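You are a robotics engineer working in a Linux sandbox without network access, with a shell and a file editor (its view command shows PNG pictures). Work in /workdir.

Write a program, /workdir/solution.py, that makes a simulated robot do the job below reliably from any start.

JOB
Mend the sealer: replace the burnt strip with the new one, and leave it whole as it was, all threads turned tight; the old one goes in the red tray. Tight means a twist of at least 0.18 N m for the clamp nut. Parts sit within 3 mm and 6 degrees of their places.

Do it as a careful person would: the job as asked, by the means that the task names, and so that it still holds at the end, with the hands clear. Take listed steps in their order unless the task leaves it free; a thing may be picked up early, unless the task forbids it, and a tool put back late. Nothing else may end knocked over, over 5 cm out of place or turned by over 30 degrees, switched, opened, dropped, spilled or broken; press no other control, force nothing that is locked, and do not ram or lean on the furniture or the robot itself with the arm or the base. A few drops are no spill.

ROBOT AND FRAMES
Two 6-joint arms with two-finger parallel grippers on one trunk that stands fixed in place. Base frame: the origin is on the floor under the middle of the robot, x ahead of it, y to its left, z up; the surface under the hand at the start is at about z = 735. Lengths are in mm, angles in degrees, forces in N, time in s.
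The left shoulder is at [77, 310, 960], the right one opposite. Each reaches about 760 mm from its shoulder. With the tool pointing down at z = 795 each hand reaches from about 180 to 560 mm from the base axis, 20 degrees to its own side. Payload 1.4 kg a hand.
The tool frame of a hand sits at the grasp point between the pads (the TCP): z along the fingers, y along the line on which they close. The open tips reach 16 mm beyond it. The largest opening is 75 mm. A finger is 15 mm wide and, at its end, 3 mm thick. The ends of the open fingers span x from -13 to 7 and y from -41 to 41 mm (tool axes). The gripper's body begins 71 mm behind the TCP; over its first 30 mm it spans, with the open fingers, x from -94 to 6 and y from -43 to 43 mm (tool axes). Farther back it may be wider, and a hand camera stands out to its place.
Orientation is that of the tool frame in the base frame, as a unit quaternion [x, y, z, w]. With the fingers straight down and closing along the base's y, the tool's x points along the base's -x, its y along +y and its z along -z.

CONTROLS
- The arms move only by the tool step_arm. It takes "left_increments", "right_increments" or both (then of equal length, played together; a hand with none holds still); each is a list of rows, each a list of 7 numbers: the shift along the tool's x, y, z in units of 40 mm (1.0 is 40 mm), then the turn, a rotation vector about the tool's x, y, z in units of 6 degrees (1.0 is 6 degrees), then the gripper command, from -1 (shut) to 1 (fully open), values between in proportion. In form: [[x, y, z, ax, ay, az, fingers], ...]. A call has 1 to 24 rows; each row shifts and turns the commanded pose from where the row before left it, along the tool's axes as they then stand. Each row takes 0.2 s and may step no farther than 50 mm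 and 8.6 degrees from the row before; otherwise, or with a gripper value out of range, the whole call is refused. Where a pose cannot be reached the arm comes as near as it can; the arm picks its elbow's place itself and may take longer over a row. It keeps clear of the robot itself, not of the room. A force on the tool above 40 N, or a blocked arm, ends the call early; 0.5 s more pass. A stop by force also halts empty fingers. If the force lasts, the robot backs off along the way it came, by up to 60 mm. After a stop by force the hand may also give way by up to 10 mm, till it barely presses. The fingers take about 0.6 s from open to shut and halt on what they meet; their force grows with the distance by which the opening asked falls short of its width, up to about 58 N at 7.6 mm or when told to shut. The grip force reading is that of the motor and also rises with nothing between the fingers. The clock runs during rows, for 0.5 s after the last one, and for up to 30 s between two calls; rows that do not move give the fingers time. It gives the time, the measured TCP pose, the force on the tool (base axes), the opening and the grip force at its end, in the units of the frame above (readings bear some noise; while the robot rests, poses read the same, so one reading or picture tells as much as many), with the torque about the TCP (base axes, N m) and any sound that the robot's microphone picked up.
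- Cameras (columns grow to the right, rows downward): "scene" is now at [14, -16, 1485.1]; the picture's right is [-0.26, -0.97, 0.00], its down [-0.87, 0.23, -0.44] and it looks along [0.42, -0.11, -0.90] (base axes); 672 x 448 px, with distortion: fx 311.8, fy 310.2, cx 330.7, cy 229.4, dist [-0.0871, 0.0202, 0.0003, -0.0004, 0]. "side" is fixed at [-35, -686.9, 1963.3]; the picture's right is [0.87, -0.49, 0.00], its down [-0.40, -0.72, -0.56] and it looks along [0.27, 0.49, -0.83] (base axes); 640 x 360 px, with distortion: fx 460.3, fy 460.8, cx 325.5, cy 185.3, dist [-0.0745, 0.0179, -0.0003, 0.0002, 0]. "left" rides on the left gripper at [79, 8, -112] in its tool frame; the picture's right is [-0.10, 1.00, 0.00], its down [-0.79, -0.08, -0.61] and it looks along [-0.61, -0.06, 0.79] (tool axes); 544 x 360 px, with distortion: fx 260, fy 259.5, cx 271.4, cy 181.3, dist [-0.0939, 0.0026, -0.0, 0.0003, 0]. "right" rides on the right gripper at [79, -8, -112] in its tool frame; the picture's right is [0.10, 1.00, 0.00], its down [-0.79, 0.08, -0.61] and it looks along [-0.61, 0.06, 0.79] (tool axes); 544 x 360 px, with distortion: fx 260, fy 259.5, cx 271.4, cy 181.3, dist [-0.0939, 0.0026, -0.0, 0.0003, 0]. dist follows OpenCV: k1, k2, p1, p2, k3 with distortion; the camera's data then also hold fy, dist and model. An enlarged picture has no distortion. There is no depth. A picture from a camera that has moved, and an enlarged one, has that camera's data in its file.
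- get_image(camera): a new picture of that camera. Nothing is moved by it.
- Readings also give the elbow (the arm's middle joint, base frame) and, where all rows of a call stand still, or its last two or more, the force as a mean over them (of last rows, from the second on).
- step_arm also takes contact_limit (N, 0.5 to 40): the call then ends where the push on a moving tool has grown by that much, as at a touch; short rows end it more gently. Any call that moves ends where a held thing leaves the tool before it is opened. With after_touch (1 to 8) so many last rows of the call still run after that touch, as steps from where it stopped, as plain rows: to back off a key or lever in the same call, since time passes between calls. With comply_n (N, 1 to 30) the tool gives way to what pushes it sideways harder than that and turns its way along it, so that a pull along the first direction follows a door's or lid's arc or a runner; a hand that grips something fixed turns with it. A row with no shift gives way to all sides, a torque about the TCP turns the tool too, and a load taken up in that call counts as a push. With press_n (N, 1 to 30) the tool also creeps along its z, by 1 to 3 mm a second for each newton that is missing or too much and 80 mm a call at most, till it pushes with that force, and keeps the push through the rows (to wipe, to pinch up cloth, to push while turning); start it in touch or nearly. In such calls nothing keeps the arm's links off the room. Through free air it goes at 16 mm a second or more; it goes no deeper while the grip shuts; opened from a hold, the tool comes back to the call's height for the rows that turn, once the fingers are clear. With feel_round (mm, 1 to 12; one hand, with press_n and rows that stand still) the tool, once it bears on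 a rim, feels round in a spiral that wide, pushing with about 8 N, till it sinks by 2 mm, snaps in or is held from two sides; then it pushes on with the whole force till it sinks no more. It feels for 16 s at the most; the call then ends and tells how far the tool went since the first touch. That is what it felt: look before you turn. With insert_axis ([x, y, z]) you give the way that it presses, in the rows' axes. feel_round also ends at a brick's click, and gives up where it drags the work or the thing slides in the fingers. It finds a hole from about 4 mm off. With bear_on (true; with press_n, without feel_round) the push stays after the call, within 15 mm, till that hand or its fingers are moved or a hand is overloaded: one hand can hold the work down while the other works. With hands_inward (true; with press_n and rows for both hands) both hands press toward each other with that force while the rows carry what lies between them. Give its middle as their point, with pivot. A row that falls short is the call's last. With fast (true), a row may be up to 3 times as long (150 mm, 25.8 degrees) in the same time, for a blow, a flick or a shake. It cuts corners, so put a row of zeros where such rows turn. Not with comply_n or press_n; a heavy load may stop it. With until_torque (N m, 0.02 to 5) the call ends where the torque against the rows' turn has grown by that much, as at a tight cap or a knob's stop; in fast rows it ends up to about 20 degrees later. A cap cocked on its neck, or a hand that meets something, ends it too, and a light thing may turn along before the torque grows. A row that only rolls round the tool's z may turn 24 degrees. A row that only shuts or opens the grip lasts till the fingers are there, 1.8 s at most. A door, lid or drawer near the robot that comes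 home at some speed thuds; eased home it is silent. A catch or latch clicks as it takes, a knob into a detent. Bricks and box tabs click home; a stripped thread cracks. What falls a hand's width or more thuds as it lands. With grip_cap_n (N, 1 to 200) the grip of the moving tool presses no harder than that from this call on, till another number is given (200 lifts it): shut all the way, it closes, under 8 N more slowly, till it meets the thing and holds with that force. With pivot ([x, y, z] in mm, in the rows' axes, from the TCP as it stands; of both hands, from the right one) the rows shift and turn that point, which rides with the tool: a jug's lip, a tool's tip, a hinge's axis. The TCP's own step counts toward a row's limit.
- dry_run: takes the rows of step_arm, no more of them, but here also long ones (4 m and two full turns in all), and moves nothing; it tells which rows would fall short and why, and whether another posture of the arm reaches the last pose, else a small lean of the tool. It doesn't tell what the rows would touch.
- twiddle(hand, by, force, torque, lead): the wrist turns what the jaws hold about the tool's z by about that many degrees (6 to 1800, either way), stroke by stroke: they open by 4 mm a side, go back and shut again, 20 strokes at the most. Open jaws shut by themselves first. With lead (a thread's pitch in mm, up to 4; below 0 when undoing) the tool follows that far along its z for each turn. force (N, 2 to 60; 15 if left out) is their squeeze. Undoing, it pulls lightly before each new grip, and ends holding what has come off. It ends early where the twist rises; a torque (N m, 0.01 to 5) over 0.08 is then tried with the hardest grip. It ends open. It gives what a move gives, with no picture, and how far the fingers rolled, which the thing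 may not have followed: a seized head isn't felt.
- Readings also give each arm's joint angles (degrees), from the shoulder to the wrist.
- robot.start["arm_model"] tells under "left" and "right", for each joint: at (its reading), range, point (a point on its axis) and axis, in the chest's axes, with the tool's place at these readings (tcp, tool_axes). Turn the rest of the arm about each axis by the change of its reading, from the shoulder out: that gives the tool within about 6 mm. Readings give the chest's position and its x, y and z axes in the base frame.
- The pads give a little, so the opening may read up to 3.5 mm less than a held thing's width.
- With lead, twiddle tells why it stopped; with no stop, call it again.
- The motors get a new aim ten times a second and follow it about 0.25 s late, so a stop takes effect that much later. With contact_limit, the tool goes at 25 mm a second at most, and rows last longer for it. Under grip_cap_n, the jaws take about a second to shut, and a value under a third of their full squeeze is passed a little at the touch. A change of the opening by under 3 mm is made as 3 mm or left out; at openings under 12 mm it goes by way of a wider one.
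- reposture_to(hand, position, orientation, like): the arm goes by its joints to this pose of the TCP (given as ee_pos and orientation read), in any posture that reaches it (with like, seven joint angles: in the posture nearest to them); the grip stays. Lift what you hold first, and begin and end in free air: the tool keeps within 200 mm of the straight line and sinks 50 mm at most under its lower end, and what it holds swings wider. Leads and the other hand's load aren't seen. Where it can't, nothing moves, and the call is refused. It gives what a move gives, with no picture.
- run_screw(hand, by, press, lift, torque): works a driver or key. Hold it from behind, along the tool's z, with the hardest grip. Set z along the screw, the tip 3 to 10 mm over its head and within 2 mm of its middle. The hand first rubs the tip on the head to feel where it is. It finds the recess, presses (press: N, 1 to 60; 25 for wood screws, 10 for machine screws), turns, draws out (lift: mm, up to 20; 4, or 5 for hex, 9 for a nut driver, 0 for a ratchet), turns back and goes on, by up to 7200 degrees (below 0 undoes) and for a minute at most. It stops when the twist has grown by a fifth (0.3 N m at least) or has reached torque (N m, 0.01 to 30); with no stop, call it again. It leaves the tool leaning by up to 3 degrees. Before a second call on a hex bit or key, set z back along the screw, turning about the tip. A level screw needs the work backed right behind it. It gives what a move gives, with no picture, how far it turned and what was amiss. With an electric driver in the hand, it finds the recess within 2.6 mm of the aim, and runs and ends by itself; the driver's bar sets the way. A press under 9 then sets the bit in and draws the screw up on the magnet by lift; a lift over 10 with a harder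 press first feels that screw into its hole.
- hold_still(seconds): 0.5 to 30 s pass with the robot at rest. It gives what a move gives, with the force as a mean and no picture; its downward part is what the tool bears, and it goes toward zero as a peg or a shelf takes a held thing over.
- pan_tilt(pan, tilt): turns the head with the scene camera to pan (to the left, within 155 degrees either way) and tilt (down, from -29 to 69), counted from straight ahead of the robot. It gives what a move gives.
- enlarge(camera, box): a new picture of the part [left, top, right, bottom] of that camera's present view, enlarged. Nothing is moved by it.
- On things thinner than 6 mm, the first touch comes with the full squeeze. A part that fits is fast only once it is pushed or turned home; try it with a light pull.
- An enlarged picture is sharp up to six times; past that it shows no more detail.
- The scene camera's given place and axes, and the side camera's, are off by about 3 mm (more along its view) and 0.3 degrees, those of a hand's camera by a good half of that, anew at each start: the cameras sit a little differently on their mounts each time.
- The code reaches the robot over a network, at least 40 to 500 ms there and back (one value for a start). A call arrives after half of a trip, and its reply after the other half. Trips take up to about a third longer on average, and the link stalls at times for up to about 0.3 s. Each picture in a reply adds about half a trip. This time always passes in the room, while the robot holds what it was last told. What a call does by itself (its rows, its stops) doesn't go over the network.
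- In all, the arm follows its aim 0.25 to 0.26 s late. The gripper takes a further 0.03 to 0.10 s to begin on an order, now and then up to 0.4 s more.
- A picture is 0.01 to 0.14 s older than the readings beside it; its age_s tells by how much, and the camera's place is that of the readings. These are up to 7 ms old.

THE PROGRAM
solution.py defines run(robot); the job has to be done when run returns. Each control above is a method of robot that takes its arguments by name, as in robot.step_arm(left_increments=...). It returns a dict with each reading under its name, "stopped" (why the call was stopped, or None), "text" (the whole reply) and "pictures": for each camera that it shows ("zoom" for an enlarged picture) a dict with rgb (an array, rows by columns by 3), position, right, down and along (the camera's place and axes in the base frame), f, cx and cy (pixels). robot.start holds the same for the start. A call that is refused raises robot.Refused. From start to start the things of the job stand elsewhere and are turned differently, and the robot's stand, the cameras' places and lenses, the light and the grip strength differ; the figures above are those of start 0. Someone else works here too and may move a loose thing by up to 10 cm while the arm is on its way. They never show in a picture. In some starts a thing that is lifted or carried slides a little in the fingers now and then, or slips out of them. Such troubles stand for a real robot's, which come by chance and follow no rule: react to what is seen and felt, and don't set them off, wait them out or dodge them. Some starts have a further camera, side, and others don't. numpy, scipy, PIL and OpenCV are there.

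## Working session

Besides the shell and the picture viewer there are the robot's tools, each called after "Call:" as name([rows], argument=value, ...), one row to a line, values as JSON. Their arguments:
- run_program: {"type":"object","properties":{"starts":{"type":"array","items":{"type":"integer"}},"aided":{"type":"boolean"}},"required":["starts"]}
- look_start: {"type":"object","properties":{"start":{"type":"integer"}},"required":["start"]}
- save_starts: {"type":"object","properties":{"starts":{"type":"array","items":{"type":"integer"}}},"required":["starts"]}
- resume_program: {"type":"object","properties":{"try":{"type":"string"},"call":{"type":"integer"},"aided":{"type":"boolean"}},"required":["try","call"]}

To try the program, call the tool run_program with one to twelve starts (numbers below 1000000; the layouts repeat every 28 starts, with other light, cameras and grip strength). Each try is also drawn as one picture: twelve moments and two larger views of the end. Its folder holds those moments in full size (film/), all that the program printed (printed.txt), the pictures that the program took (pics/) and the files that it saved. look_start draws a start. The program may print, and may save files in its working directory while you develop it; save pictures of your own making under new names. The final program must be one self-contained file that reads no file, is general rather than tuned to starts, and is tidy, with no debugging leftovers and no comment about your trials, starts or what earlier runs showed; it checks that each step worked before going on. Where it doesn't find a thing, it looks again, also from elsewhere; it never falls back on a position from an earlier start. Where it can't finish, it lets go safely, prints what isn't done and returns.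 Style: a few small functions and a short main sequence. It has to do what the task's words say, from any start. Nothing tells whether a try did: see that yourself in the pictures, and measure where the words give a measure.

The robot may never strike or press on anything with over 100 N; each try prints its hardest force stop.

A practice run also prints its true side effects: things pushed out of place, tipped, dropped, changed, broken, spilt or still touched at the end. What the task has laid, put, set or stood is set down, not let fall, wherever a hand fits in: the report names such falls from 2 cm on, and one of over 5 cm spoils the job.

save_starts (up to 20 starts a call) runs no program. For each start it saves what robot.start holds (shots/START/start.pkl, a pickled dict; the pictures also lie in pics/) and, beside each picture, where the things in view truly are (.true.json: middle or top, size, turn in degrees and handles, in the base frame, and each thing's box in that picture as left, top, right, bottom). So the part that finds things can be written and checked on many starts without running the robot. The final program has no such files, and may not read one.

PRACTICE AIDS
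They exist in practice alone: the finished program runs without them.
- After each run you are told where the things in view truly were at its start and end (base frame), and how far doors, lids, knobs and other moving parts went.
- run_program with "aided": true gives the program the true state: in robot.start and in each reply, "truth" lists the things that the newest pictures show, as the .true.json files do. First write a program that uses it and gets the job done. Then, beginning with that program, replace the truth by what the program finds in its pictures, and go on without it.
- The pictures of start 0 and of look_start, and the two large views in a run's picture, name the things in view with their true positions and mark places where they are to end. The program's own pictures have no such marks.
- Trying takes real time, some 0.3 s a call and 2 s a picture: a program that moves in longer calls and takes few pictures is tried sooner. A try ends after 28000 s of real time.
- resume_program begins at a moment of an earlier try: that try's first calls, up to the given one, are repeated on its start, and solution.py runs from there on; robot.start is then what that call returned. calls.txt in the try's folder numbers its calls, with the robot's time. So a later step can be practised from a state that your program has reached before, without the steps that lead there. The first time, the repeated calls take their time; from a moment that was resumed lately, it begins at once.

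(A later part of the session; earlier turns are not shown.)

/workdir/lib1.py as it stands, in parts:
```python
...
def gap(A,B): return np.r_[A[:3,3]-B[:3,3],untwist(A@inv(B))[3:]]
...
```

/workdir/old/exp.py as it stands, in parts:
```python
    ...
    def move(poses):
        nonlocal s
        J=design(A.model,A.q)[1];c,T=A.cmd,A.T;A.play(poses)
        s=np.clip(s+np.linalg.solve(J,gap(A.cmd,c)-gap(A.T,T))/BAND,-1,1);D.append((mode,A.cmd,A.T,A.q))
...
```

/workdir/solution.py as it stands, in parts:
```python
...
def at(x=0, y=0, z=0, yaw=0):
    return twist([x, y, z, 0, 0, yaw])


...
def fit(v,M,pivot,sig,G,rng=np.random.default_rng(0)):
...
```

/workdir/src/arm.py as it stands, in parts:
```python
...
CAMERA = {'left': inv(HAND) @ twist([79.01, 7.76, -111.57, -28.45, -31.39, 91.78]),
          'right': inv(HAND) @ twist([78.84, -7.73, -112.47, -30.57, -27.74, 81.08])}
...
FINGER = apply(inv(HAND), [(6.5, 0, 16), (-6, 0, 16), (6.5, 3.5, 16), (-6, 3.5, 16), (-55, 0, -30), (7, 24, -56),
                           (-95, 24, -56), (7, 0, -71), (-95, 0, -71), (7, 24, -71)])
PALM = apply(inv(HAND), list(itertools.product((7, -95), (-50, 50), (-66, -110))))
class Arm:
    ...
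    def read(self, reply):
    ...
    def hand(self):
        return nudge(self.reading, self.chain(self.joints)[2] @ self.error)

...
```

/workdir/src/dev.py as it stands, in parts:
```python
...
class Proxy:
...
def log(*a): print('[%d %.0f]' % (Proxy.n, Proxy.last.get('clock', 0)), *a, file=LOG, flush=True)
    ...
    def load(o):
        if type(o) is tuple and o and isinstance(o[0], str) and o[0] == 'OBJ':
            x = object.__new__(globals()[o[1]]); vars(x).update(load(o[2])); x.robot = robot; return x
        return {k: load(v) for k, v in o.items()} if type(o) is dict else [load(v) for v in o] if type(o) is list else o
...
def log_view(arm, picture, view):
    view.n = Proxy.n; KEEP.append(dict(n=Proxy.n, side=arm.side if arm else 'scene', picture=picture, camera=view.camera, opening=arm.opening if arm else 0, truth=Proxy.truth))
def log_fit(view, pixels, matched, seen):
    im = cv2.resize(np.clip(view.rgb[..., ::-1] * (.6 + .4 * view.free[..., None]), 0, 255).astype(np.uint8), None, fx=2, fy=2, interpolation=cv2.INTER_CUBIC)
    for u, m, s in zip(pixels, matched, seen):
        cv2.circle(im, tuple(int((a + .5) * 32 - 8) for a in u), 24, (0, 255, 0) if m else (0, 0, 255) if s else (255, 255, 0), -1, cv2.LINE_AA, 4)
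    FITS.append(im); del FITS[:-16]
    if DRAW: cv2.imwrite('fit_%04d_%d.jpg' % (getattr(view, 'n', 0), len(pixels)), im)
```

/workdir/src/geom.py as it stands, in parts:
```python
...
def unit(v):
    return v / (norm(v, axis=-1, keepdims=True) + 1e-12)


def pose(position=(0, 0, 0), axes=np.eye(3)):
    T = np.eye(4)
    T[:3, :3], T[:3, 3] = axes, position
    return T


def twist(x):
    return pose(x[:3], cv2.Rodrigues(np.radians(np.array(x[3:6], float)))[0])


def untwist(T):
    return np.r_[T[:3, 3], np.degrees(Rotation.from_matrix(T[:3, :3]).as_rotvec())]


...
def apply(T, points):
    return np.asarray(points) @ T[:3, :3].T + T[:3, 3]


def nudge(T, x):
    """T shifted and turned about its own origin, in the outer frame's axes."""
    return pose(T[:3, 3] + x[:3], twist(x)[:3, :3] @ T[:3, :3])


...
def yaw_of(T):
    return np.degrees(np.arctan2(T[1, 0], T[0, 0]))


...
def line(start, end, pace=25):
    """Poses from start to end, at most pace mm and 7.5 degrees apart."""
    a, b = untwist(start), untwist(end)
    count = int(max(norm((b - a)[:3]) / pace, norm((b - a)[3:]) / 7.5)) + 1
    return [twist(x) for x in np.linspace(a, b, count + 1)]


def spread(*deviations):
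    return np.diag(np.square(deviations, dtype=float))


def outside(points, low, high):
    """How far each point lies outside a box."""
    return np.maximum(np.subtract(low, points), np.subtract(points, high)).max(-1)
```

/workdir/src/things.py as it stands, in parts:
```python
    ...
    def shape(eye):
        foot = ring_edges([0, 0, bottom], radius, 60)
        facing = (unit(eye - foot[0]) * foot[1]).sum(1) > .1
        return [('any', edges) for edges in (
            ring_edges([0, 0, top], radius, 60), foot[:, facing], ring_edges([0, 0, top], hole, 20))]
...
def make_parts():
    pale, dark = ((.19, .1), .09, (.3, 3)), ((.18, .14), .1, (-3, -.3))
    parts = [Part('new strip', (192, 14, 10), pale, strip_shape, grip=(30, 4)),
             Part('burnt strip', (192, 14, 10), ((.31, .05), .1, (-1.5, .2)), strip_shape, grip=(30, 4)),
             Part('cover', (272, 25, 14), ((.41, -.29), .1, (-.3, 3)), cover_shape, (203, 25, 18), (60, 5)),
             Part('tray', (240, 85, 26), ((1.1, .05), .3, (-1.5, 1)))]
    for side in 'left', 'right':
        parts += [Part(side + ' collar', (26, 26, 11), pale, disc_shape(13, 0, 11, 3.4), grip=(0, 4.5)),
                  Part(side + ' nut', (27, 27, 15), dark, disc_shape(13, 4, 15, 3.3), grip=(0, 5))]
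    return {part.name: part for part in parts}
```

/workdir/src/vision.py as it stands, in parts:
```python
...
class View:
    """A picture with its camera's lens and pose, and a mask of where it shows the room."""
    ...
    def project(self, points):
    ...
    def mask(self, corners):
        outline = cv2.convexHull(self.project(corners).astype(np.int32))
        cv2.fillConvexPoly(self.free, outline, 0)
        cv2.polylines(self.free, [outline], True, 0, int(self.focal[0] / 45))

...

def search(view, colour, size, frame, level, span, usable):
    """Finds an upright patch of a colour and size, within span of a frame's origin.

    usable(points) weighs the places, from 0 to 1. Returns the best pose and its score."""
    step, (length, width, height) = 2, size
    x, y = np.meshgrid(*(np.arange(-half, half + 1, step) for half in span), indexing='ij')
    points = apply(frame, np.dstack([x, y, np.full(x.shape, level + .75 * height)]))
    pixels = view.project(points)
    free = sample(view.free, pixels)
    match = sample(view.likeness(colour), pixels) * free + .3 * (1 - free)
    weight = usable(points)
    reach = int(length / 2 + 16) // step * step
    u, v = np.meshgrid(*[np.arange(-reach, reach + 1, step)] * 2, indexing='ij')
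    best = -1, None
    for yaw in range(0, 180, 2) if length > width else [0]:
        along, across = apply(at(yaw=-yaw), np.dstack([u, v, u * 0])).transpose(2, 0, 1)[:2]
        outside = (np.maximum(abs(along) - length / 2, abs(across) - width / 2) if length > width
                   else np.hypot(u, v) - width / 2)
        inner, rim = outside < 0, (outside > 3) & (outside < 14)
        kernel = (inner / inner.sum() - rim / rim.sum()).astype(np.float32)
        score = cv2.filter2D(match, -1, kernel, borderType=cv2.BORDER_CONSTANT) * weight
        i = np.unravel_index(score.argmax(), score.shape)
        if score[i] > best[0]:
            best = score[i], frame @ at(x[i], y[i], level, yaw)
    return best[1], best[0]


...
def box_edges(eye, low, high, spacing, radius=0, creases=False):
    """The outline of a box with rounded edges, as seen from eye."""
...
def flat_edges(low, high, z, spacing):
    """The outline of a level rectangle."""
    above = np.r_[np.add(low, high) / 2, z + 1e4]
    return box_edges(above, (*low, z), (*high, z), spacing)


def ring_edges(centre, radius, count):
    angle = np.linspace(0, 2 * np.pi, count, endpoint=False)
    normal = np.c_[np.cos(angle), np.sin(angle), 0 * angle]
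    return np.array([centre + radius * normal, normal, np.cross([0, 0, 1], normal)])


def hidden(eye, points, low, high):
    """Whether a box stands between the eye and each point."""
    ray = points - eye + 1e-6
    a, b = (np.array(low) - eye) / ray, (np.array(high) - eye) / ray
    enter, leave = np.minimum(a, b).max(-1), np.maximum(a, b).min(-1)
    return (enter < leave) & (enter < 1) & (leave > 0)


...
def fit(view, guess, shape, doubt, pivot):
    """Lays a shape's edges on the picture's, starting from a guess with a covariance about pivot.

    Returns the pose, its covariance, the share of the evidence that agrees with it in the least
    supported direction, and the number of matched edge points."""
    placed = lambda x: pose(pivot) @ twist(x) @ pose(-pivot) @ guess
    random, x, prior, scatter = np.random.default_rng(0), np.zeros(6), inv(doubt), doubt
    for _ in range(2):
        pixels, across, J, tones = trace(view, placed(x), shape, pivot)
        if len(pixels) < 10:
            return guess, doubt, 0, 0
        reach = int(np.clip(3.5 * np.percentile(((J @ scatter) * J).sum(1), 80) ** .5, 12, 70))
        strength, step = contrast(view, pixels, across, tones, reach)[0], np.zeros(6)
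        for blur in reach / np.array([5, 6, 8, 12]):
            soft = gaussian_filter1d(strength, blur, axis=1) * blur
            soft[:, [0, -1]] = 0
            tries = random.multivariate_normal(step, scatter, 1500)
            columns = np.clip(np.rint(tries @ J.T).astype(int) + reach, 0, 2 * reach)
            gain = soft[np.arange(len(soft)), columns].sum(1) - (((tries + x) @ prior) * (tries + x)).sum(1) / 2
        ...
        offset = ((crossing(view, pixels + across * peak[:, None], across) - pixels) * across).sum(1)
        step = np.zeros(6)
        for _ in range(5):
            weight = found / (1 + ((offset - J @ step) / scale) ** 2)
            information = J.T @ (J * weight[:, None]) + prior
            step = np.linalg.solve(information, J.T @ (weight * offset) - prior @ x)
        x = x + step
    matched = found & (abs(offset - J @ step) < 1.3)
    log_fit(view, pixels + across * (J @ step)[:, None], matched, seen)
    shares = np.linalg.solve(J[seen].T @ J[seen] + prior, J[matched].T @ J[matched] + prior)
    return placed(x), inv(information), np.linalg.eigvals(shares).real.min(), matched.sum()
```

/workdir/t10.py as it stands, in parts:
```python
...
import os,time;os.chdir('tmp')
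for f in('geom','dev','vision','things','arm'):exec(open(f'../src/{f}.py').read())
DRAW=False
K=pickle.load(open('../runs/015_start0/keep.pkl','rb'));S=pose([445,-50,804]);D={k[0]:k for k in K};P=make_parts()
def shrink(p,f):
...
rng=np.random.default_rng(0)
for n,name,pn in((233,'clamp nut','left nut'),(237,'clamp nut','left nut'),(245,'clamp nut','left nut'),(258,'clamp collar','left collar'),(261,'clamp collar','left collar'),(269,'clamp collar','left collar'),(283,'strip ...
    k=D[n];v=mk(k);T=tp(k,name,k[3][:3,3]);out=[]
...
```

View /workdir/tmp/a.png

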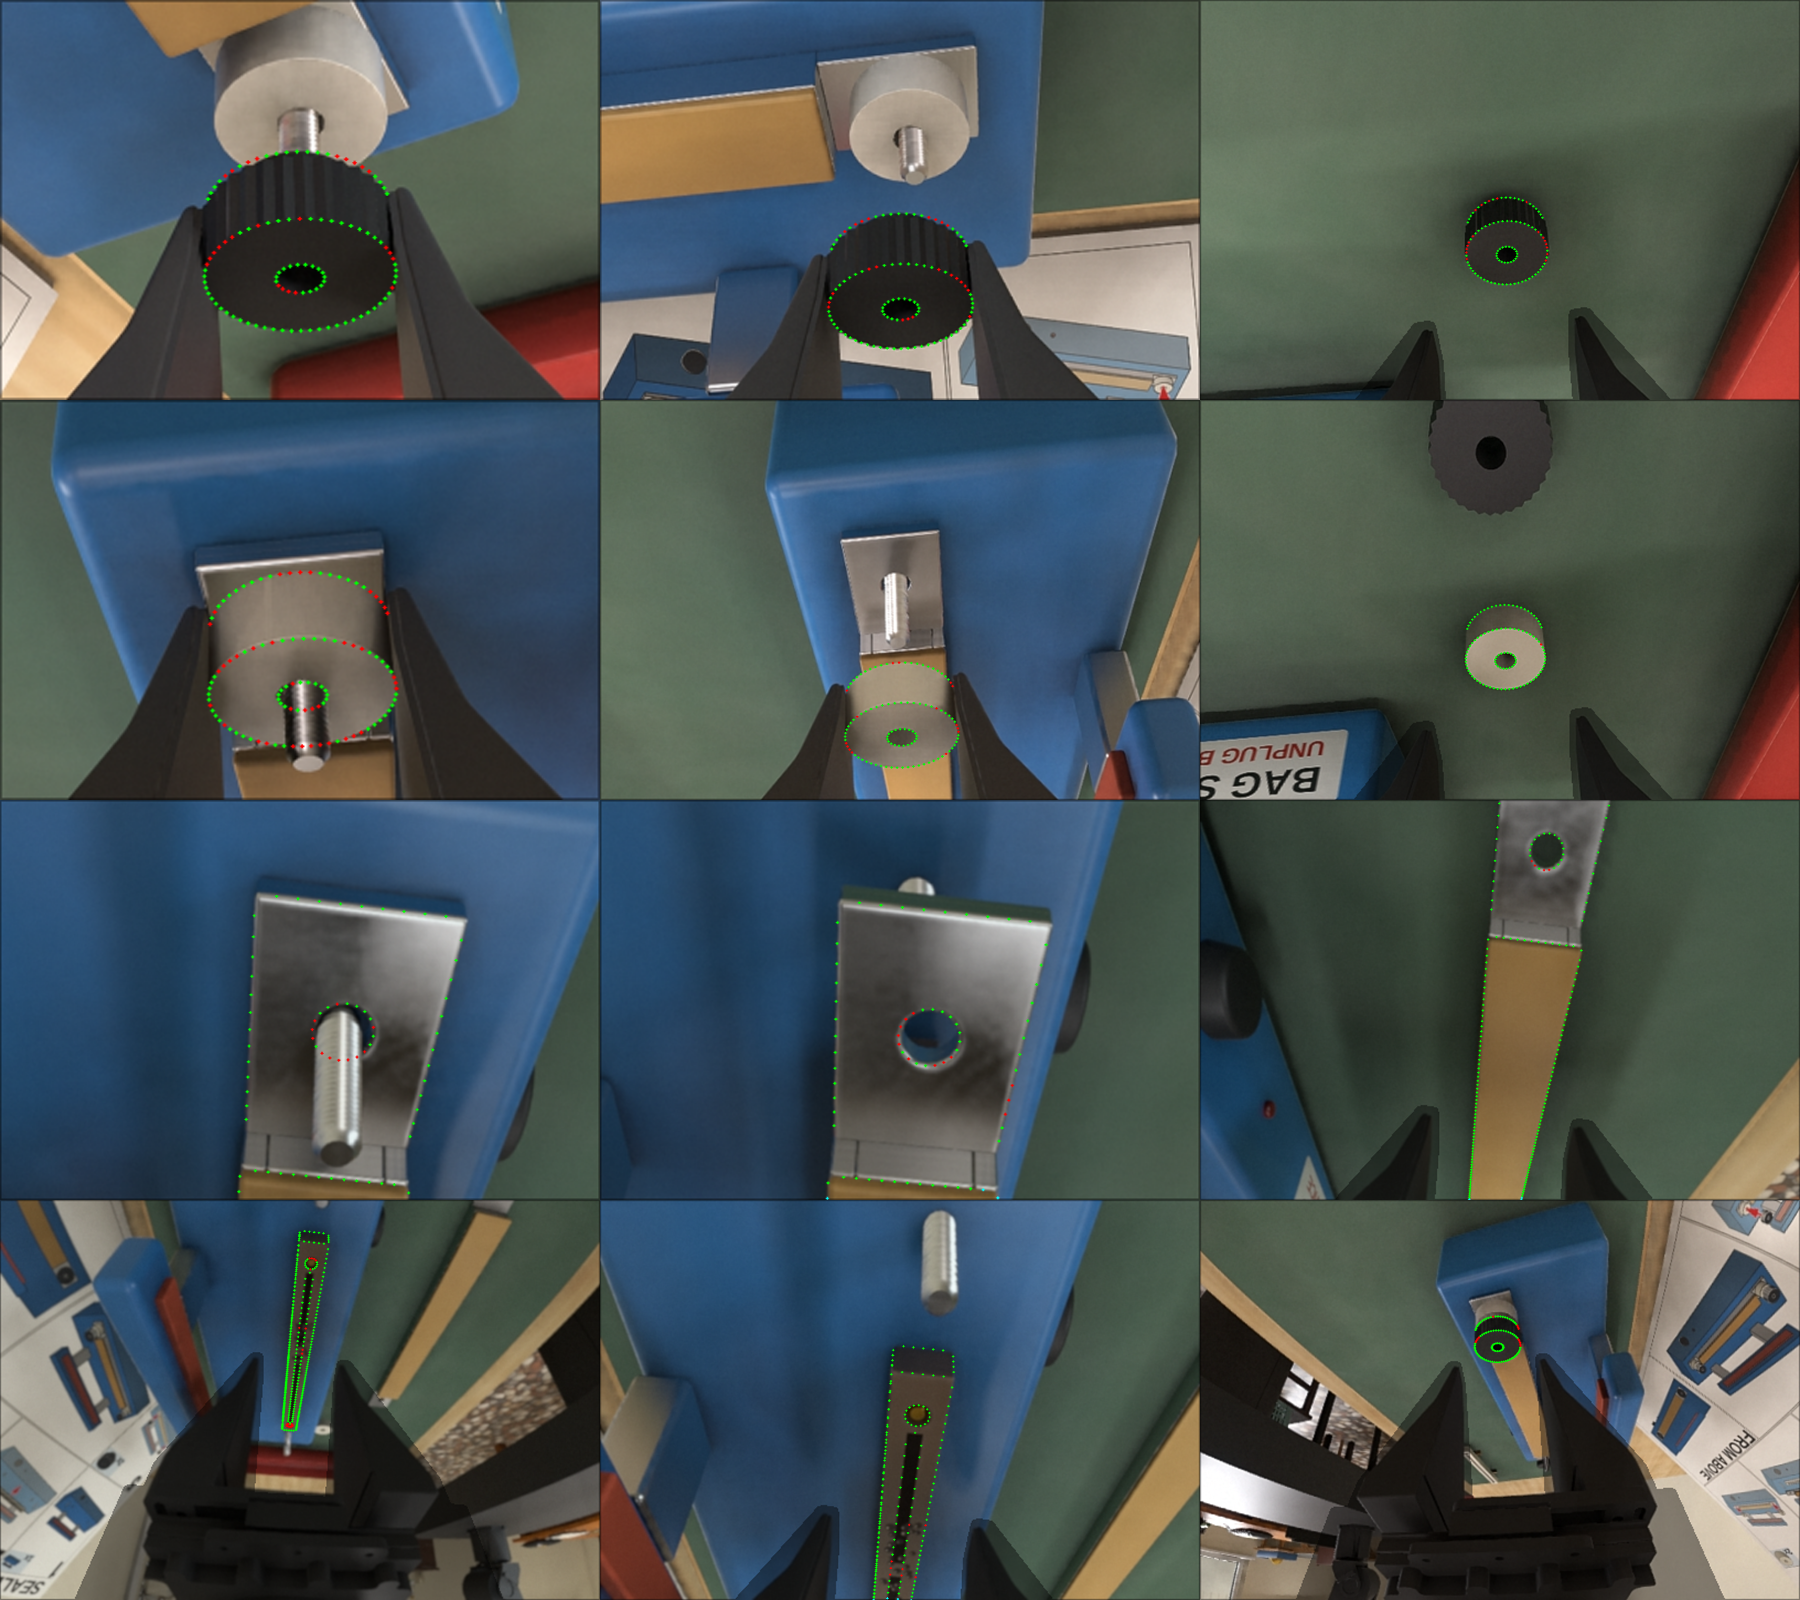

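```bash
cd /workdir && export OMP_NUM_THREADS=1; cat > t11.py <<'EOF'
import os,time;os.chdir('tmp')
for f in('geom','dev','vision','things','arm'):exec(open(f'../src/{f}.py').read())
DRAW=False
K=pickle.load(open('../runs/015_start0/keep.pkl','rb'));S=pose([445,-50,804]);D={k[0]:k for k in K};P=make_parts()
ims=[]
for n,m,name,pn,sy in((233,232,'clamp nut','left nut',120),(237,236,'clamp nut','left nut',120),(258,255,'clamp collar','left collar',120),(261,260,'clamp collar','left collar',120),(287,286,'strip cover','cover',-120),(302,301,'burnt strip','burnt strip',-120)):
    k=D[n];w=D[m]
    view=View(w[2],w[3]@CAMERA[w[1]])
    for side in -1, 1: view.mask(apply(w[3], (FINGER + [0, w[4] / 2, 0]) * [1, side, 1]))
    view.mask(apply(w[3], PALM))
    R,c,sh,cnt=fit(view,S,sealer_shape,np.diag([4,4,4,1.5,1.5,2])**2.,w[3][:3,3]);hand=S@inv(R)@k[3]
    v=View(k[2],hand@CAMERA[k[1]])
    t=min((t for t in k[5] if t['name']==name),key=lambda t:norm(np.subtract(t['centre'],k[3][:3,3])))
    T=at(*t['centre'][:2],t['centre'][2]-t['size'][2]/2,t['yaw']+180)
    p=k[2];print(n,t['centre'],t['tilt'],'in hand',(inv(hand)@T)[:3,3],gap(hand,k[3]),[np.round(p[q],2) for q in('f','cx','cy')],p.get('fy'),np.round(p['along'],3),np.round(w[2]['along'],3))
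    im=cv2.resize(np.clip((k[2]['rgb'][...,::-1]/255.)**.6*255,0,255).astype(np.uint8),None,fx=1.6,fy=1.6,interpolation=cv2.INTER_CUBIC)
    pts=[apply(T,e[0]) for _,e in P[pn].shape(apply(inv(T),v.camera[:3,3]))]
    for col,q in (((0,255,0),np.vstack(pts)),((0,0,255),apply(S,np.vstack([ring_edges([0,sy,27],2,12)[0],ring_edges([0,sy,20],3,2)[0]])))):
        for u in v.project(q): cv2.circle(im,tuple(int(((a+.5)*1.6-.5)*16) for a in np.clip(u,-999,999)),20,col,-1,cv2.LINE_AA,4)
    ims.append(im[:570])
cv2.imwrite('a.png',np.vstack([np.hstack(ims[i:i+2]) for i in range(0,6,2)]))
EOF
python3 t11.py
```

```text
233 [445.0, 68.0, 840.0] 1 in hand [-2.72  0.16 -6.66] [-1.21 -1.06  0.39  0.01 -0.38  0.16] [np.float64(964.1), np.float64(269.7), np.float64(307.2)] None [ 0.32  0.78 -0.54] [ 0.32  0.78 -0.54]
237 [439.0, 67.0, 860.0] 1 in hand [-2.55  0.39 -6.3 ] [-0.74  0.02 -0.38 -0.12 -0.47 -0.04] [np.float64(726.3), np.float64(270.2), np.float64(319.7)] None [ 0.82 -0.07 -0.56] [ 0.82 -0.07 -0.56]
258 [445.0, 70.0, 814.0] 0 in hand [ 0.89  0.14 -1.18] [-0.13  0.02 -0.18 -0.15 -0.07 -0.02] [np.float64(964.1), np.float64(269.7), np.float64(307.2)] None [-0.08 -0.84 -0.53] [-0.08 -0.84 -0.53]
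261 [445.0, 70.0, 853.0] 1 in hand [ 1.33 -0.25 -1.43] [-0.01  0.13 -0.22 -0.11  0.02  0.08] [np.float64(579.1), np.float64(270.6), np.float64(327.6)] None [-0.09 -0.84 -0.53] [-0.09 -0.84 -0.53]
287 [444.0, -51.0, 845.0] 1 in hand [64.29 -1.15 -4.37] [ 0.13  0.38 -0.26  0.11  0.07 -0.08] [np.float64(710.3), np.float64(270.3), np.float64(527.1)] None [-0.1   0.83 -0.54] [-0.1   0.83 -0.54]
302 [445.0, -50.0, 809.0] 0 in hand [ 45.78  -0.32 -15.47] [-0.01  0.04 -0.    0.03 -0.02  0.01] [np.float64(459.7), np.float64(275.1), np.float64(351.5)] None [-0.08  0.83 -0.55] [-0.08  0.83 -0.55]
```

View /workdir/tmp/a.png

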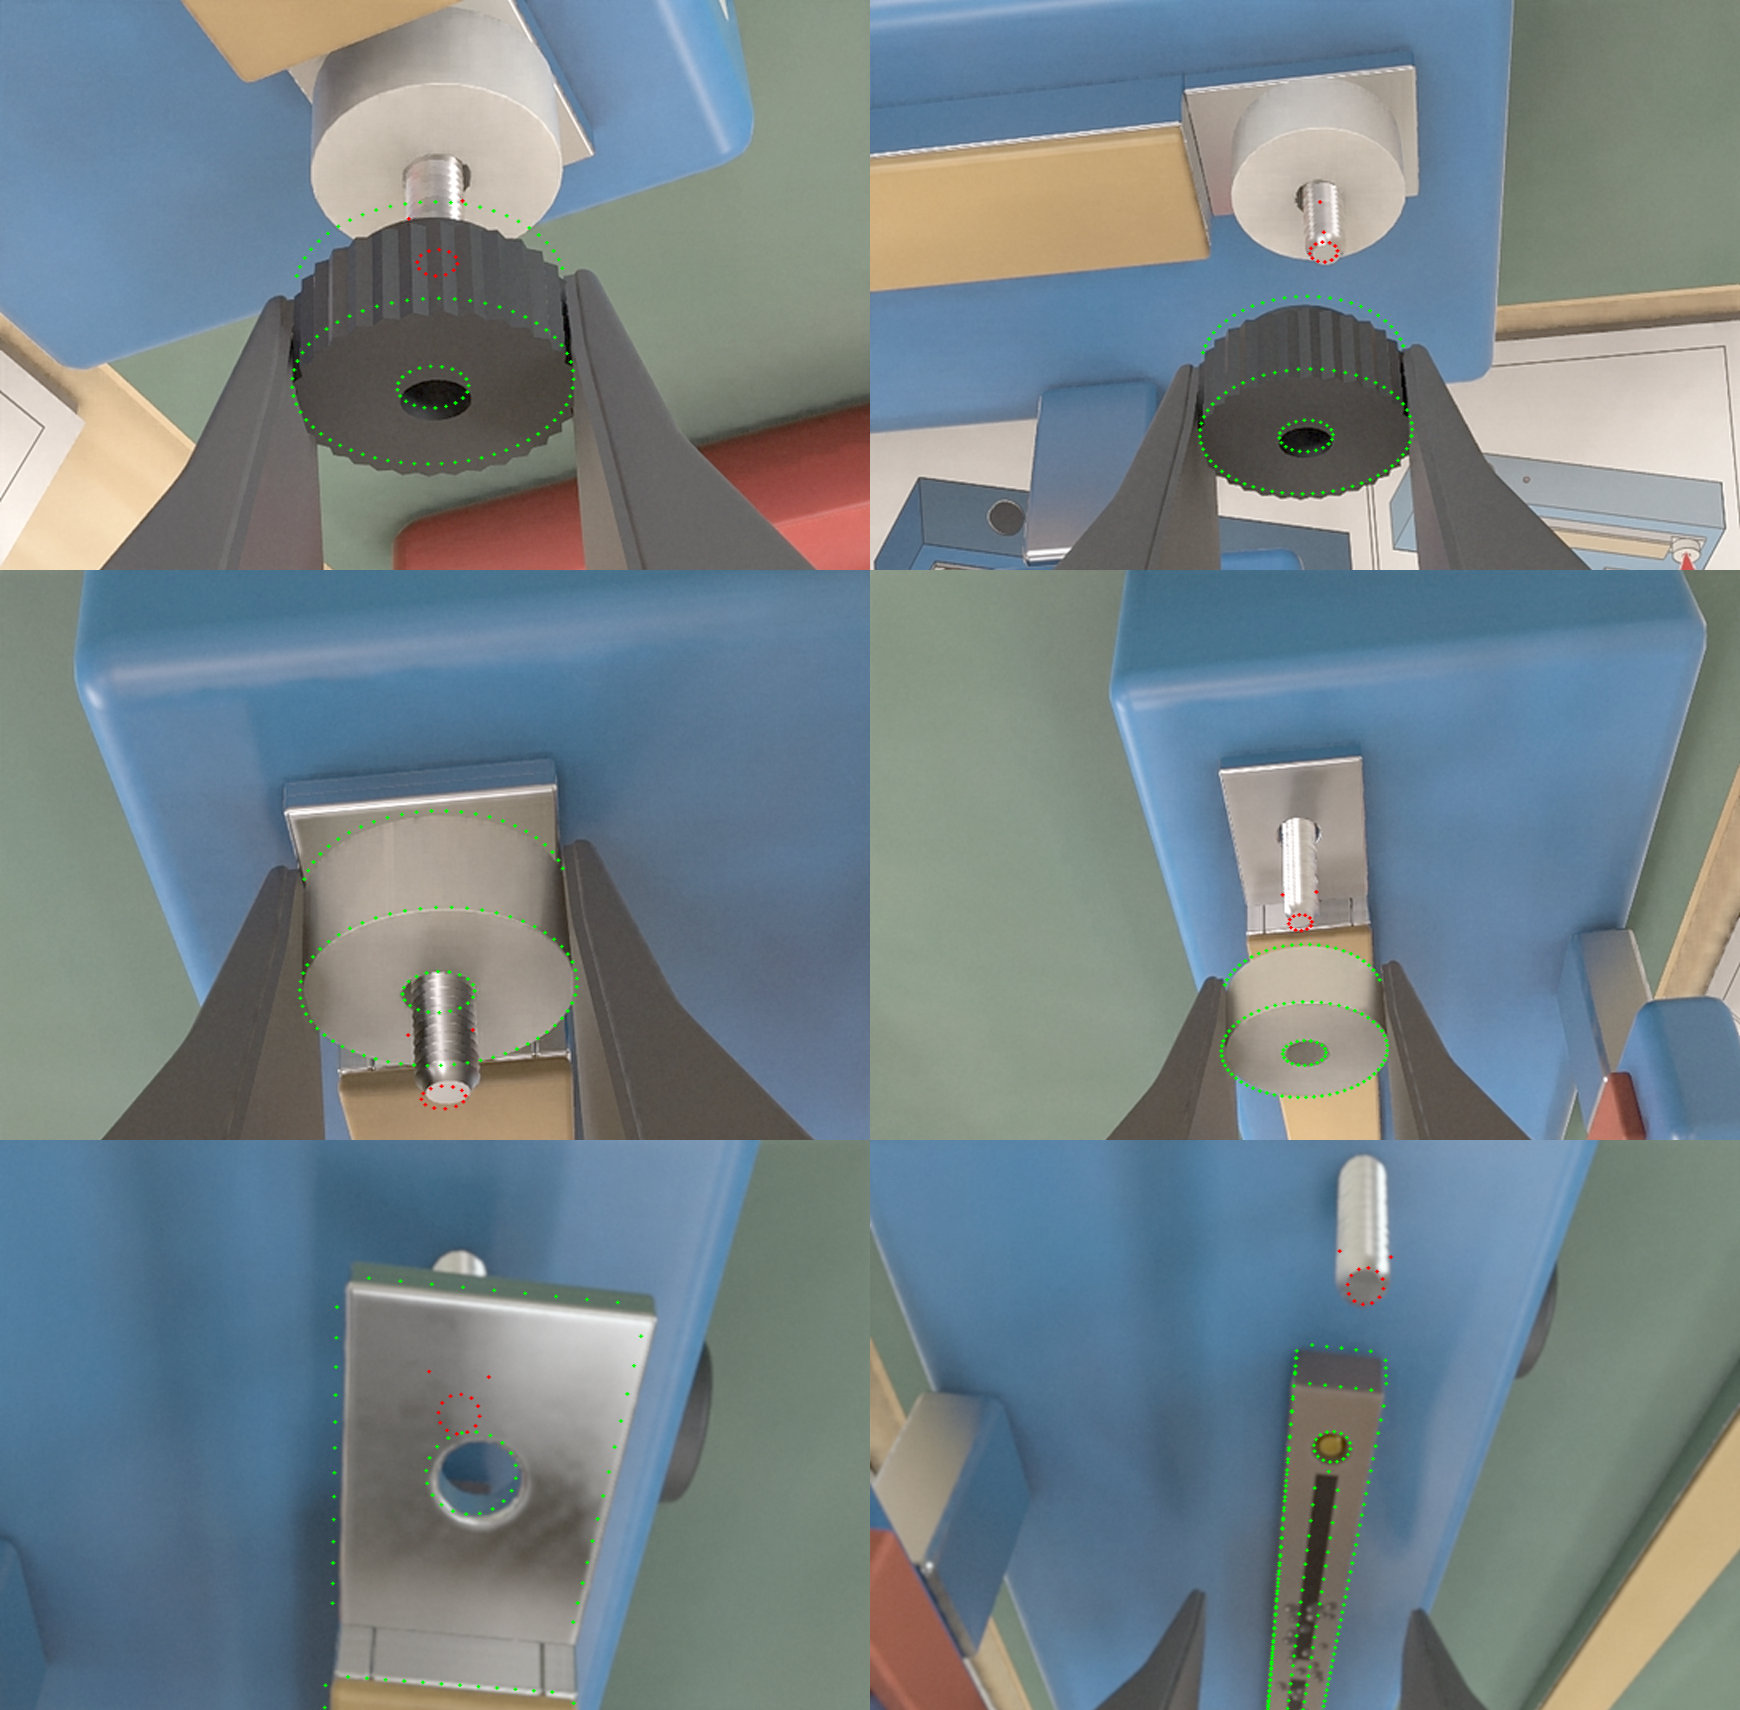

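```bash
cd /workdir
python3 - <<'EOF'
def sub(path, old, new):
    s=open(path).read(); assert s.count(old)==1,(path,old,s.count(old)); open(path,'w').write(s.replace(old,new))
s=open('src/vision.py').read()
s=s.replace('return guess, doubt, 0, 0','return None, doubt')
a=s.index('    log_fit(')
s=s[:a]+'''    shares = np.linalg.solve(J[seen].T @ J[seen] + prior, J[matched].T @ J[matched] + prior)
    weakest = np.linalg.eigvals(shares).real.min()
    good = matched.sum() > max(30, seen.sum() / 2) and weakest > .12
    log_fit(view, pixels + across * (J @ step)[:, None], matched, seen, weakest, guess, shape, doubt, pivot, placed(x), good)
    return placed(x) if good else None, inv(information)
'''
s=s.replace('''    Returns the pose, its covariance, the share of the evidence that agrees with it in the least
    supported direction, and the number of matched edge points."""''','''    Returns the pose, or None if too little of the outline agrees with it, and its covariance."""''')
open('src/vision.py','w').write(s)
EOF
cat > src/things.py <<'EOF'

# ---------------------------------------------------------------- the things

# The sealer's frame lies on its top, midway between the studs, with y along them and x toward
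# the lid. A part's frame lies in the middle of its underside, with x along its length.
SEALER_TOP = 804                        # above the floor
MAT, TRAY_FLOOR = -58, 4                # the mat's top; the tray's floor above it
MAT_LOW, MAT_HIGH = (-210.8, -417.2), (110.6, 417.2)
STUD, STUD_TOP, PIN, PIN_TOP = 120, 27, 85, 9
BODY = (-29.8, -150, -53.5), (69.9, 150, 0)
LID = (55.6, -109.4, 40.8), (71.9, 109.4, 69.7)
PAD = (52.2, -97.7, 48.5), (55.6, 97.7, 62.1)
KNOB = (-42, -92, -44), (-29, -64, -14)
LEGS = [((56, y - 14, 1), (73, y + 14, 40)) for y in (-70, 70)]
STUDS = [((-3, y - 3, 0), (3, y + 3, STUD_TOP)) for y in (-STUD, STUD)]
CLAMPS = [((-15, y - 17, 1), (15, y + 17, 32)) for y in (-STUD, STUD)]
LEAFLET = (128, -220, -70), (330, 220, 200)
OBSTACLES = [BODY, LID, PAD, KNOB, LEAFLET, *LEGS, *STUDS]
# Colours: tint relative to the mat's, its leeway, and the range of relative brightness.
BLUE = (-.28, .5), .16, (-1, 1)
PALE = (.19, .1), .09, (.3, 3)
BLACK = (.18, .14), .1, (-3, -.3)
BROWN = (.31, .05), .1, (-1.5, .2)
TAN = (.41, -.29), .1, (-.3, 3)
RED = (1.1, .05), .3, (-1.5, 1)


def sealer_shape(eye):
    sets = [('blue', box_edges(eye, *BODY, 6, 5.4), [LID, PAD]),
            ('blue', box_edges(eye, *LID, 8, 3.2), [BODY, PAD]),
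            ('red', box_edges(eye, *PAD, 5, .5), [BODY] + [LID] * int(eye[0] > 56)),
            ('green', flat_edges(MAT_LOW, MAT_HIGH, MAT - .7, 14), [BODY, LID, PAD])]
    blocked = lambda points, boxes: np.any(
        [hidden(eye, points, np.subtract(low, 1), np.add(high, 1)) for low, high in boxes], 0)
    return [(tone, edges[:, ~blocked(edges[0], boxes + LEGS + CLAMPS + [KNOB])])
            for tone, edges, boxes in sets]


def disc_edges(eye, radius, bottom, top):
    foot = ring_edges([0, 0, bottom], radius, 60)
    facing = (unit(eye - foot[0]) * foot[1]).sum(1) > .1
    return [('any', edges) for edges in (
        ring_edges([0, 0, top], radius, 60), foot[:, facing], ring_edges([0, 0, top], 3.25, 20))]


def collar_shape(eye):
    return disc_edges(eye, 12.87, 0, 11)


def nut_shape(eye):
    return disc_edges(eye, 12.8, 5, 15)


def strip_shape(eye):
    body = box_edges(eye, (-96, -7, 0), (96, 7, 10), 2.5, .3, creases=True)
    holes = [ring_edges([x, 0, 10], 3, 16) for x in (-PIN, PIN)]
    return [('any', edges) for edges in (body, flat_edges((-80, -2), (80, 2), 10, 3.9), *holes)]


def cover_shape(eye):
    end = np.sign(eye[0])
    tab = flat_edges((end * 119 - 17, -12.4), (end * 119 + 17, 12.4), 4, 2.5)
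    return [('tan', box_edges(eye, (-101.7, -12.55, 11.35), (101.7, 12.55, 14), 2, .3)),
            ('any', tab[:, abs(tab[0, :, 0]) > 104]), ('any', ring_edges([end * STUD, 0, 4], 4.1, 20))]


class Part:
    """A loose thing: its looks, its seat on the sealer, its grip, and where it was last seen."""

    def __init__(self, name, size, colour, shape=None, seat=None, grip=None, hole=0, patch=None):
        self.name, self.size, self.colour, self.shape = name, size, colour, shape
        self.seat, self.grip, self.hole, self.patch = seat, grip, hole, patch or size
        self.round, self.threaded = size[0] == size[1], shape is nut_shape
        self.turns = range(-105, 106, 15) if self.round else (0, 180)
        self.pose, self.seated = None, False
        length, width, height = size
        self.low, self.high = (-length / 2, -width / 2, 0), (length / 2, width / 2, height)
        self.points = np.array(list(itertools.product(
            np.linspace(-length / 2, length / 2, length // 12 + 1), (-width / 2, width / 2), (0, height))))

    def distance(self, points):
        return outside(apply(inv(self.pose), points), self.low, self.high)


def make_parts():
    # Long parts are held toward the camera's end, so that this end shows beside the fingers.
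    strip = strip_shape, at(yaw=90), at(-30, 0, 4.5), PIN
    parts = [Part('new strip', (192, 14, 10), PALE, *strip),
             Part('burnt strip', (192, 14, 10), BROWN, *strip),
             Part('cover', (272, 25, 14), TAN, cover_shape, at(yaw=90), at(-60, 0, 5), STUD, (203, 25, 18)),
             Part('tray', (240, 85, 26), RED)]
    for side, y in ('left', STUD), ('right', -STUD):
        parts += [Part(side + ' collar', (26, 26, 11), PALE, collar_shape, at(0, y, 4), at(z=4.5)),
                  Part(side + ' nut', (26, 26, 15), BLACK, nut_shape, at(0, y, 15), at(z=6))]
    return {part.name: part for part in parts}

EOF
cat > src/arm.py <<'EOF'

# ---------------------------------------------------------------- arms

# The hand frame sits between the fingertips, with z up while the tool leans 20 degrees toward
# its camera; that lean keeps the gripper off the sealer's lid.
HAND = twist([0, 0, 16, 0, 20, 0]) @ pose(axes=np.diag([-1., 1, -1]))
CAMERA = {'left': inv(HAND) @ twist([79.01, 7.76, -111.57, -28.45, -31.39, 91.78]),
          'right': inv(HAND) @ twist([78.84, -7.73, -112.47, -30.57, -27.74, 81.08])}
JOINTS = [0, 1, 3, 4, 5, 6]
FRICTION = np.array([.3, .55, .4, .2, .15, .2])  # degrees by which a moving joint trails
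SLACK = .145                                     # degrees of play, each way, in the first joint


def block(first, last, count):
    """Points in the hand frame on a tapered block between two rectangles (xs, ys, z) of the tool's."""
    ends = [[(x, y, z) for x in np.linspace(*xs, 5) for y in ys] for xs, ys, z in (first, last)]
    return apply(inv(HAND), np.linspace(*ends, count).reshape(-1, 3))


FINGER = block(((-6, 6.5), (0, 3.5), 16), ((-95, 7), (0, 24), -56), 12)
PALM = block(((-95, 7), (-50, 0, 50), -60), ((-95, 7), (-50, 0, 50), -110), 3)
BRACKET = block(((7, 105), (-30, 30), -85), ((7, 105), (-30, 30), -130), 2)


def fingers(opening):
    return [(FINGER + [0, opening / 2, 0]) * [1, side, 1] for side in (-1, 1)]


def gripper(opening):
    return np.vstack([*fingers(opening), PALM, BRACKET])


class Arm:
    """An arm, with a running estimate of how its true pose differs from its readings."""

    def __init__(self, robot, side):
        self.robot, self.side = robot, side
        self.sign = 1 if side == 'left' else -1
        self.home = at(250, self.sign * 470, 980)
        model = robot.start['arm_model'][side]
        self.zero, self.points, self.axes, self.range = (
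            np.array(model[key], float)[JOINTS] for key in ('at', 'point', 'axis', 'range'))
        self.range[2, 0] = 20
        self.chest = pose(robot.start['chest position'], np.transpose(robot.start['chest axes']))
        self.end = pose(model['tcp'], np.transpose(model['tool_axes'])) @ HAND
        self.forget()
        self.motor, self.slack = 0, 0
        self.read(robot.start)
        self.slack = 0
        self.command, self.gape = self.reading, self.opening
        self.wide = View(robot.start['pictures'][side])
        self.part, self.hold = None, None  # what the fingers hold, and its pose in the hand frame

    def forget(self):
        # Joint offsets, sag under gravity, a fixed shift, and play that changes with each move.
        self.error, self.oriented = np.zeros(19), False
        self.doubt = spread(*[2] * 5, 3, .5, .5, 1, 1, *[3] * 3, *[1] * 3, *[.2] * 3)

    def read(self, reply):
        mine = lambda key: np.array(reply[f'{self.side}_{key}'], float)
        stated = pose(mine('ee_pos'), Rotation.from_quat(mine('orientation')).as_matrix()) @ HAND
        self.joints, self.opening = mine('joint angles')[JOINTS], float(mine('opening'))
        self.force, self.moment = mine('force'), mine('moment')
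        T, J, _ = self.chain(self.joints)
        self.swing(self.joints[0] + np.linalg.solve(J, gap(stated, T))[0] - self.motor)
        self.reading = nudge(stated, J[:, 0] * self.slack)

    def swing(self, angle):
        self.motor, self.slack = self.motor + angle, np.clip(self.slack - angle, -SLACK, SLACK)

    def chain(self, joints):
        """The hand's pose, its Jacobian, and the effect of each error term on it."""
        T, points, axes = self.chest, [], []
        for point, axis, angle in zip(self.points, self.axes, joints - self.zero):
            points.append(apply(T, point))
            axes.append(T[:3, :3] @ axis)
            T = T @ twist(np.r_[point, axis * angle]) @ pose(-point)
        T, points, axes = T @ self.end, np.array(points), np.array(axes)
        J = np.c_[np.radians(np.cross(axes, T[:3, 3] - points)), axes].T
        lever = (np.cross(apply(T, [-12, 0, 150]) - points, [0, 0, -.01]) * axes).sum(1)
        return T, J, np.c_[J, (J * lever)[:, 1:5], np.eye(6)[:, :3], np.eye(6)]

    def hand(self):
        return nudge(self.reading, self.chain(self.joints)[2] @ self.error)

    def hand_doubt(self):
        A = self.chain(self.joints)[2]
        return A @ self.doubt @ A.T

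    def solve(self, goal, joints=None):
        """Joint angles for a hand pose, and how far they stay from their limits."""
        if joints is None:
            bearing = np.degrees(np.arctan2(goal[1, 3] - self.sign * 300, goal[0, 3] - 60))
            joints = np.r_[-self.sign * bearing, 30, 90, 55, 90, self.sign * (yaw_of(goal) - bearing)]
        for _ in range(12):
            T, J, A = self.chain(joints)
            miss = gap(goal, nudge(T, A @ self.error))
            joints = joints + np.clip(np.linalg.solve(J.T @ J + 1e-3 * np.eye(6), J.T @ miss), -15, 15)
            if abs(miss).max() < .3:
                return joints, min((joints - self.range[:, 0]).min(), (self.range[:, 1] - joints).min())
        return joints, -90

    def play(self, commands, fast=False, **options):
        """Sends commanded hand poses as rows. Returns why the arm stopped, if it did."""
        rows, before = [], self.reading
        shift, turn = (90, 16) if fast else (28, 8.4)
        for command in commands:
            start, step = self.command, gap(command, self.command)
            parts = int(max(norm(step[:3]) / shift, norm(step[3:]) / turn)) + 1
            for k in range(1, parts + 1):
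                last, self.command = self.command, nudge(start, step * k / parts)
                row = untwist(HAND @ inv(last) @ self.command @ inv(HAND)) / [40, 40, 40, 6, 6, 6]
                rows.append([*row.tolist(), min(1, self.gape / 37.5 - 1)])
        if fast:
            options['fast'] = True
        for i in range(0, len(rows), 24):
            reply = self.robot.step_arm(**{self.side + '_increments': rows[i:i + 24]}, **options)
            stopped = reply['stopped'] or ('out of reach' in reply['text'] and 'out of reach')
            if stopped:
                log('STOP', stopped, [line for line in reply['text'].split('\n') if not line.startswith(('left_', 'right_', 'chest', 'head'))])
                break
        self.read(reply)
        if stopped:
            self.command = self.reading
        moved = min(1, norm(gap(self.reading, before)) / 15)
        self.doubt[13:, 13:] += moved * spread(.5, .5, .4, .1, .1, .1)
        return stopped

    def follow(self, goals, free=True, **options):
        """Moves through true hand poses, leading each joint by its friction."""
        joints, commands = self.solve(self.hand(), self.joints)[0], []
        for k, goal in enumerate(goals, 1):
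            last, joints = joints, self.solve(goal, joints)[0]
            _, J, A = self.chain(joints)
            if k < len(goals) and free:
                self.swing(joints[0] - last[0])
            lead = J @ (FRICTION * np.clip((joints - last) / .15, -1, 1))
            commands.append(nudge(goal, lead - A @ self.error))
        before = self.reading
        stopped = self.play(commands, **options)
        if free and not stopped:
            # The robot doesn't tell its commanded pose; in free air the readings show where it is.
            lag = np.linalg.solve(J, gap(self.command, self.reading))
            moving = (abs(np.linalg.solve(J, gap(self.reading, before))) > .2) & (abs(joints - last) > .1)
            due = np.where(moving, FRICTION * np.sign(joints - last), np.clip(lag, -FRICTION, FRICTION))
            if norm((J @ (due - lag))[:3]) < 7 or len(goals) > 4:
                self.command = nudge(self.command, J @ (due - lag) * .5)
        return stopped

    def go(self, goal, pace=25, **options):
        return self.follow(line(self.hand(), goal, pace)[1:], **options)

    def miss(self, goal):
        """How far the fingertips, or the holes of the part in them, are from where a goal puts them."""
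        points = apply(self.hold, np.outer((-1, 1), (self.part.hole, 0, 0))) if self.part else np.zeros((1, 3))
        return norm((apply(goal, points) - apply(self.hand(), points)) * [1, 1, .4], axis=1).max()

    def settle(self, goal, tolerance=1., tries=6):
        for k in range(tries):
            if self.miss(goal) < tolerance:
                break
            self.go(goal, pace=8)
        log('   settle', k, gap(goal, self.hand()))

    def squeeze(self, force):
        self.gape = 0
        self.play([self.command], grip_cap_n=force)
        log('   squeeze', self.opening)

    def open(self, gape):
        self.gape, self.part = gape, None
        self.play([self.command])

    def relax(self):
        self.play([self.reading])

    def view(self, around=None):
        """A picture from the hand's camera; with around, enlarged on those points."""
        hand = self.hand()
        camera = hand @ CAMERA[self.side]
        if around is None:
            picture = self.robot.get_image(camera=self.side)['pictures'][self.side]
        else:
            pixels = self.wide.project(apply(self.wide.camera @ inv(camera), around))
            picture = enlarged(self.robot, self.side, pixels, self.wide, 2.2)
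        view = View(picture, camera)
        log_view(self, picture, view, around)
        for points in [PALM] + fingers(self.opening) * (around is None or not self.part):
            view.mask(apply(hand, points))
        return view

    def calibrate(self, sealer):
        """Looks at the sealer to learn where the hand truly is. Tells whether it was seen."""
        view, hand, A = self.view(), self.hand(), self.chain(self.joints)[2]
        for leeway in 2.5, 12:
            seen, blur = fit(view, sealer, sealer_shape, self.hand_doubt() * leeway, hand[:3, 3])
            if seen is not None:
                miss = gap(sealer @ inv(seen) @ hand, hand)
                log('   look', miss, 'tip', gap(sealer @ inv(seen) @ hand, sealer)[:3], 'sd', np.diag(blur)[:3] ** .5)
                gain = self.doubt @ A.T @ inv(self.hand_doubt() + blur)
                self.error, self.doubt = self.error + gain @ miss, self.doubt - gain @ A @ self.doubt
                self.oriented = True
                return True
        return False

EOF
python3 - <<'EOF'
s=open('/workdir/src/vision.py').read()
s=s.replace('''def search(view,''','''def enlarged(robot, camera, pixels, wide, zoom):
    """An enlarged picture that holds some pixels of a camera's wide view."""
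    size = np.array(wide.free.shape[::-1])
    low, high = np.clip(pixels.min(0) - 15, 0, size), np.clip(pixels.max(0) + 15, 0, size)
    half = np.maximum(high - low, size / zoom) / 2
    middle = np.clip((low + high) / 2, half, size - half)
    box = [int(v) for v in (*(middle - half), *(middle + half))]
    return robot.enlarge(camera=camera, box=box)['pictures']['zoom']


def search(view,''')
open('/workdir/src/vision.py','w').write(s)
EOF
sed -n 1,60p runs/015_start0/calls.txt | cut -c1-200 | head -20; cat runs/015_start0/pics/233_zoom.json 2>/dev/null || ls runs/015_start0/pics | tail -20
```

```text
1 3.4 s step_arm
2 3.5 s get_image
3 6.6 s step_arm
4 6.7 s get_image
5 12.3 s step_arm
6 12.4 s get_image
7 13.6 s step_arm
8 14.4 s step_arm
9 15.8 s step_arm
10 16.6 s step_arm
11 16.8 s get_image
12 17.9 s step_arm
13 18.7 s step_arm
14 19.5 s step_arm
15 21.4 s step_arm
16 26.6 s step_arm
17 26.7 s get_image
18 27.6 s step_arm
19 28.5 s step_arm
20 29.7 s step_arm
341_zoom.json
341_zoom.png
343_right.json
343_right.png
344_zoom.json
344_zoom.png
346_right.json
346_right.png
347_zoom.json
347_zoom.png
349_right.json
349_right.png
350_zoom.json
350_zoom.png
353_right.json
353_right.png
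354_zoom.json
354_zoom.png
357_scene.json
357_scene.png
```

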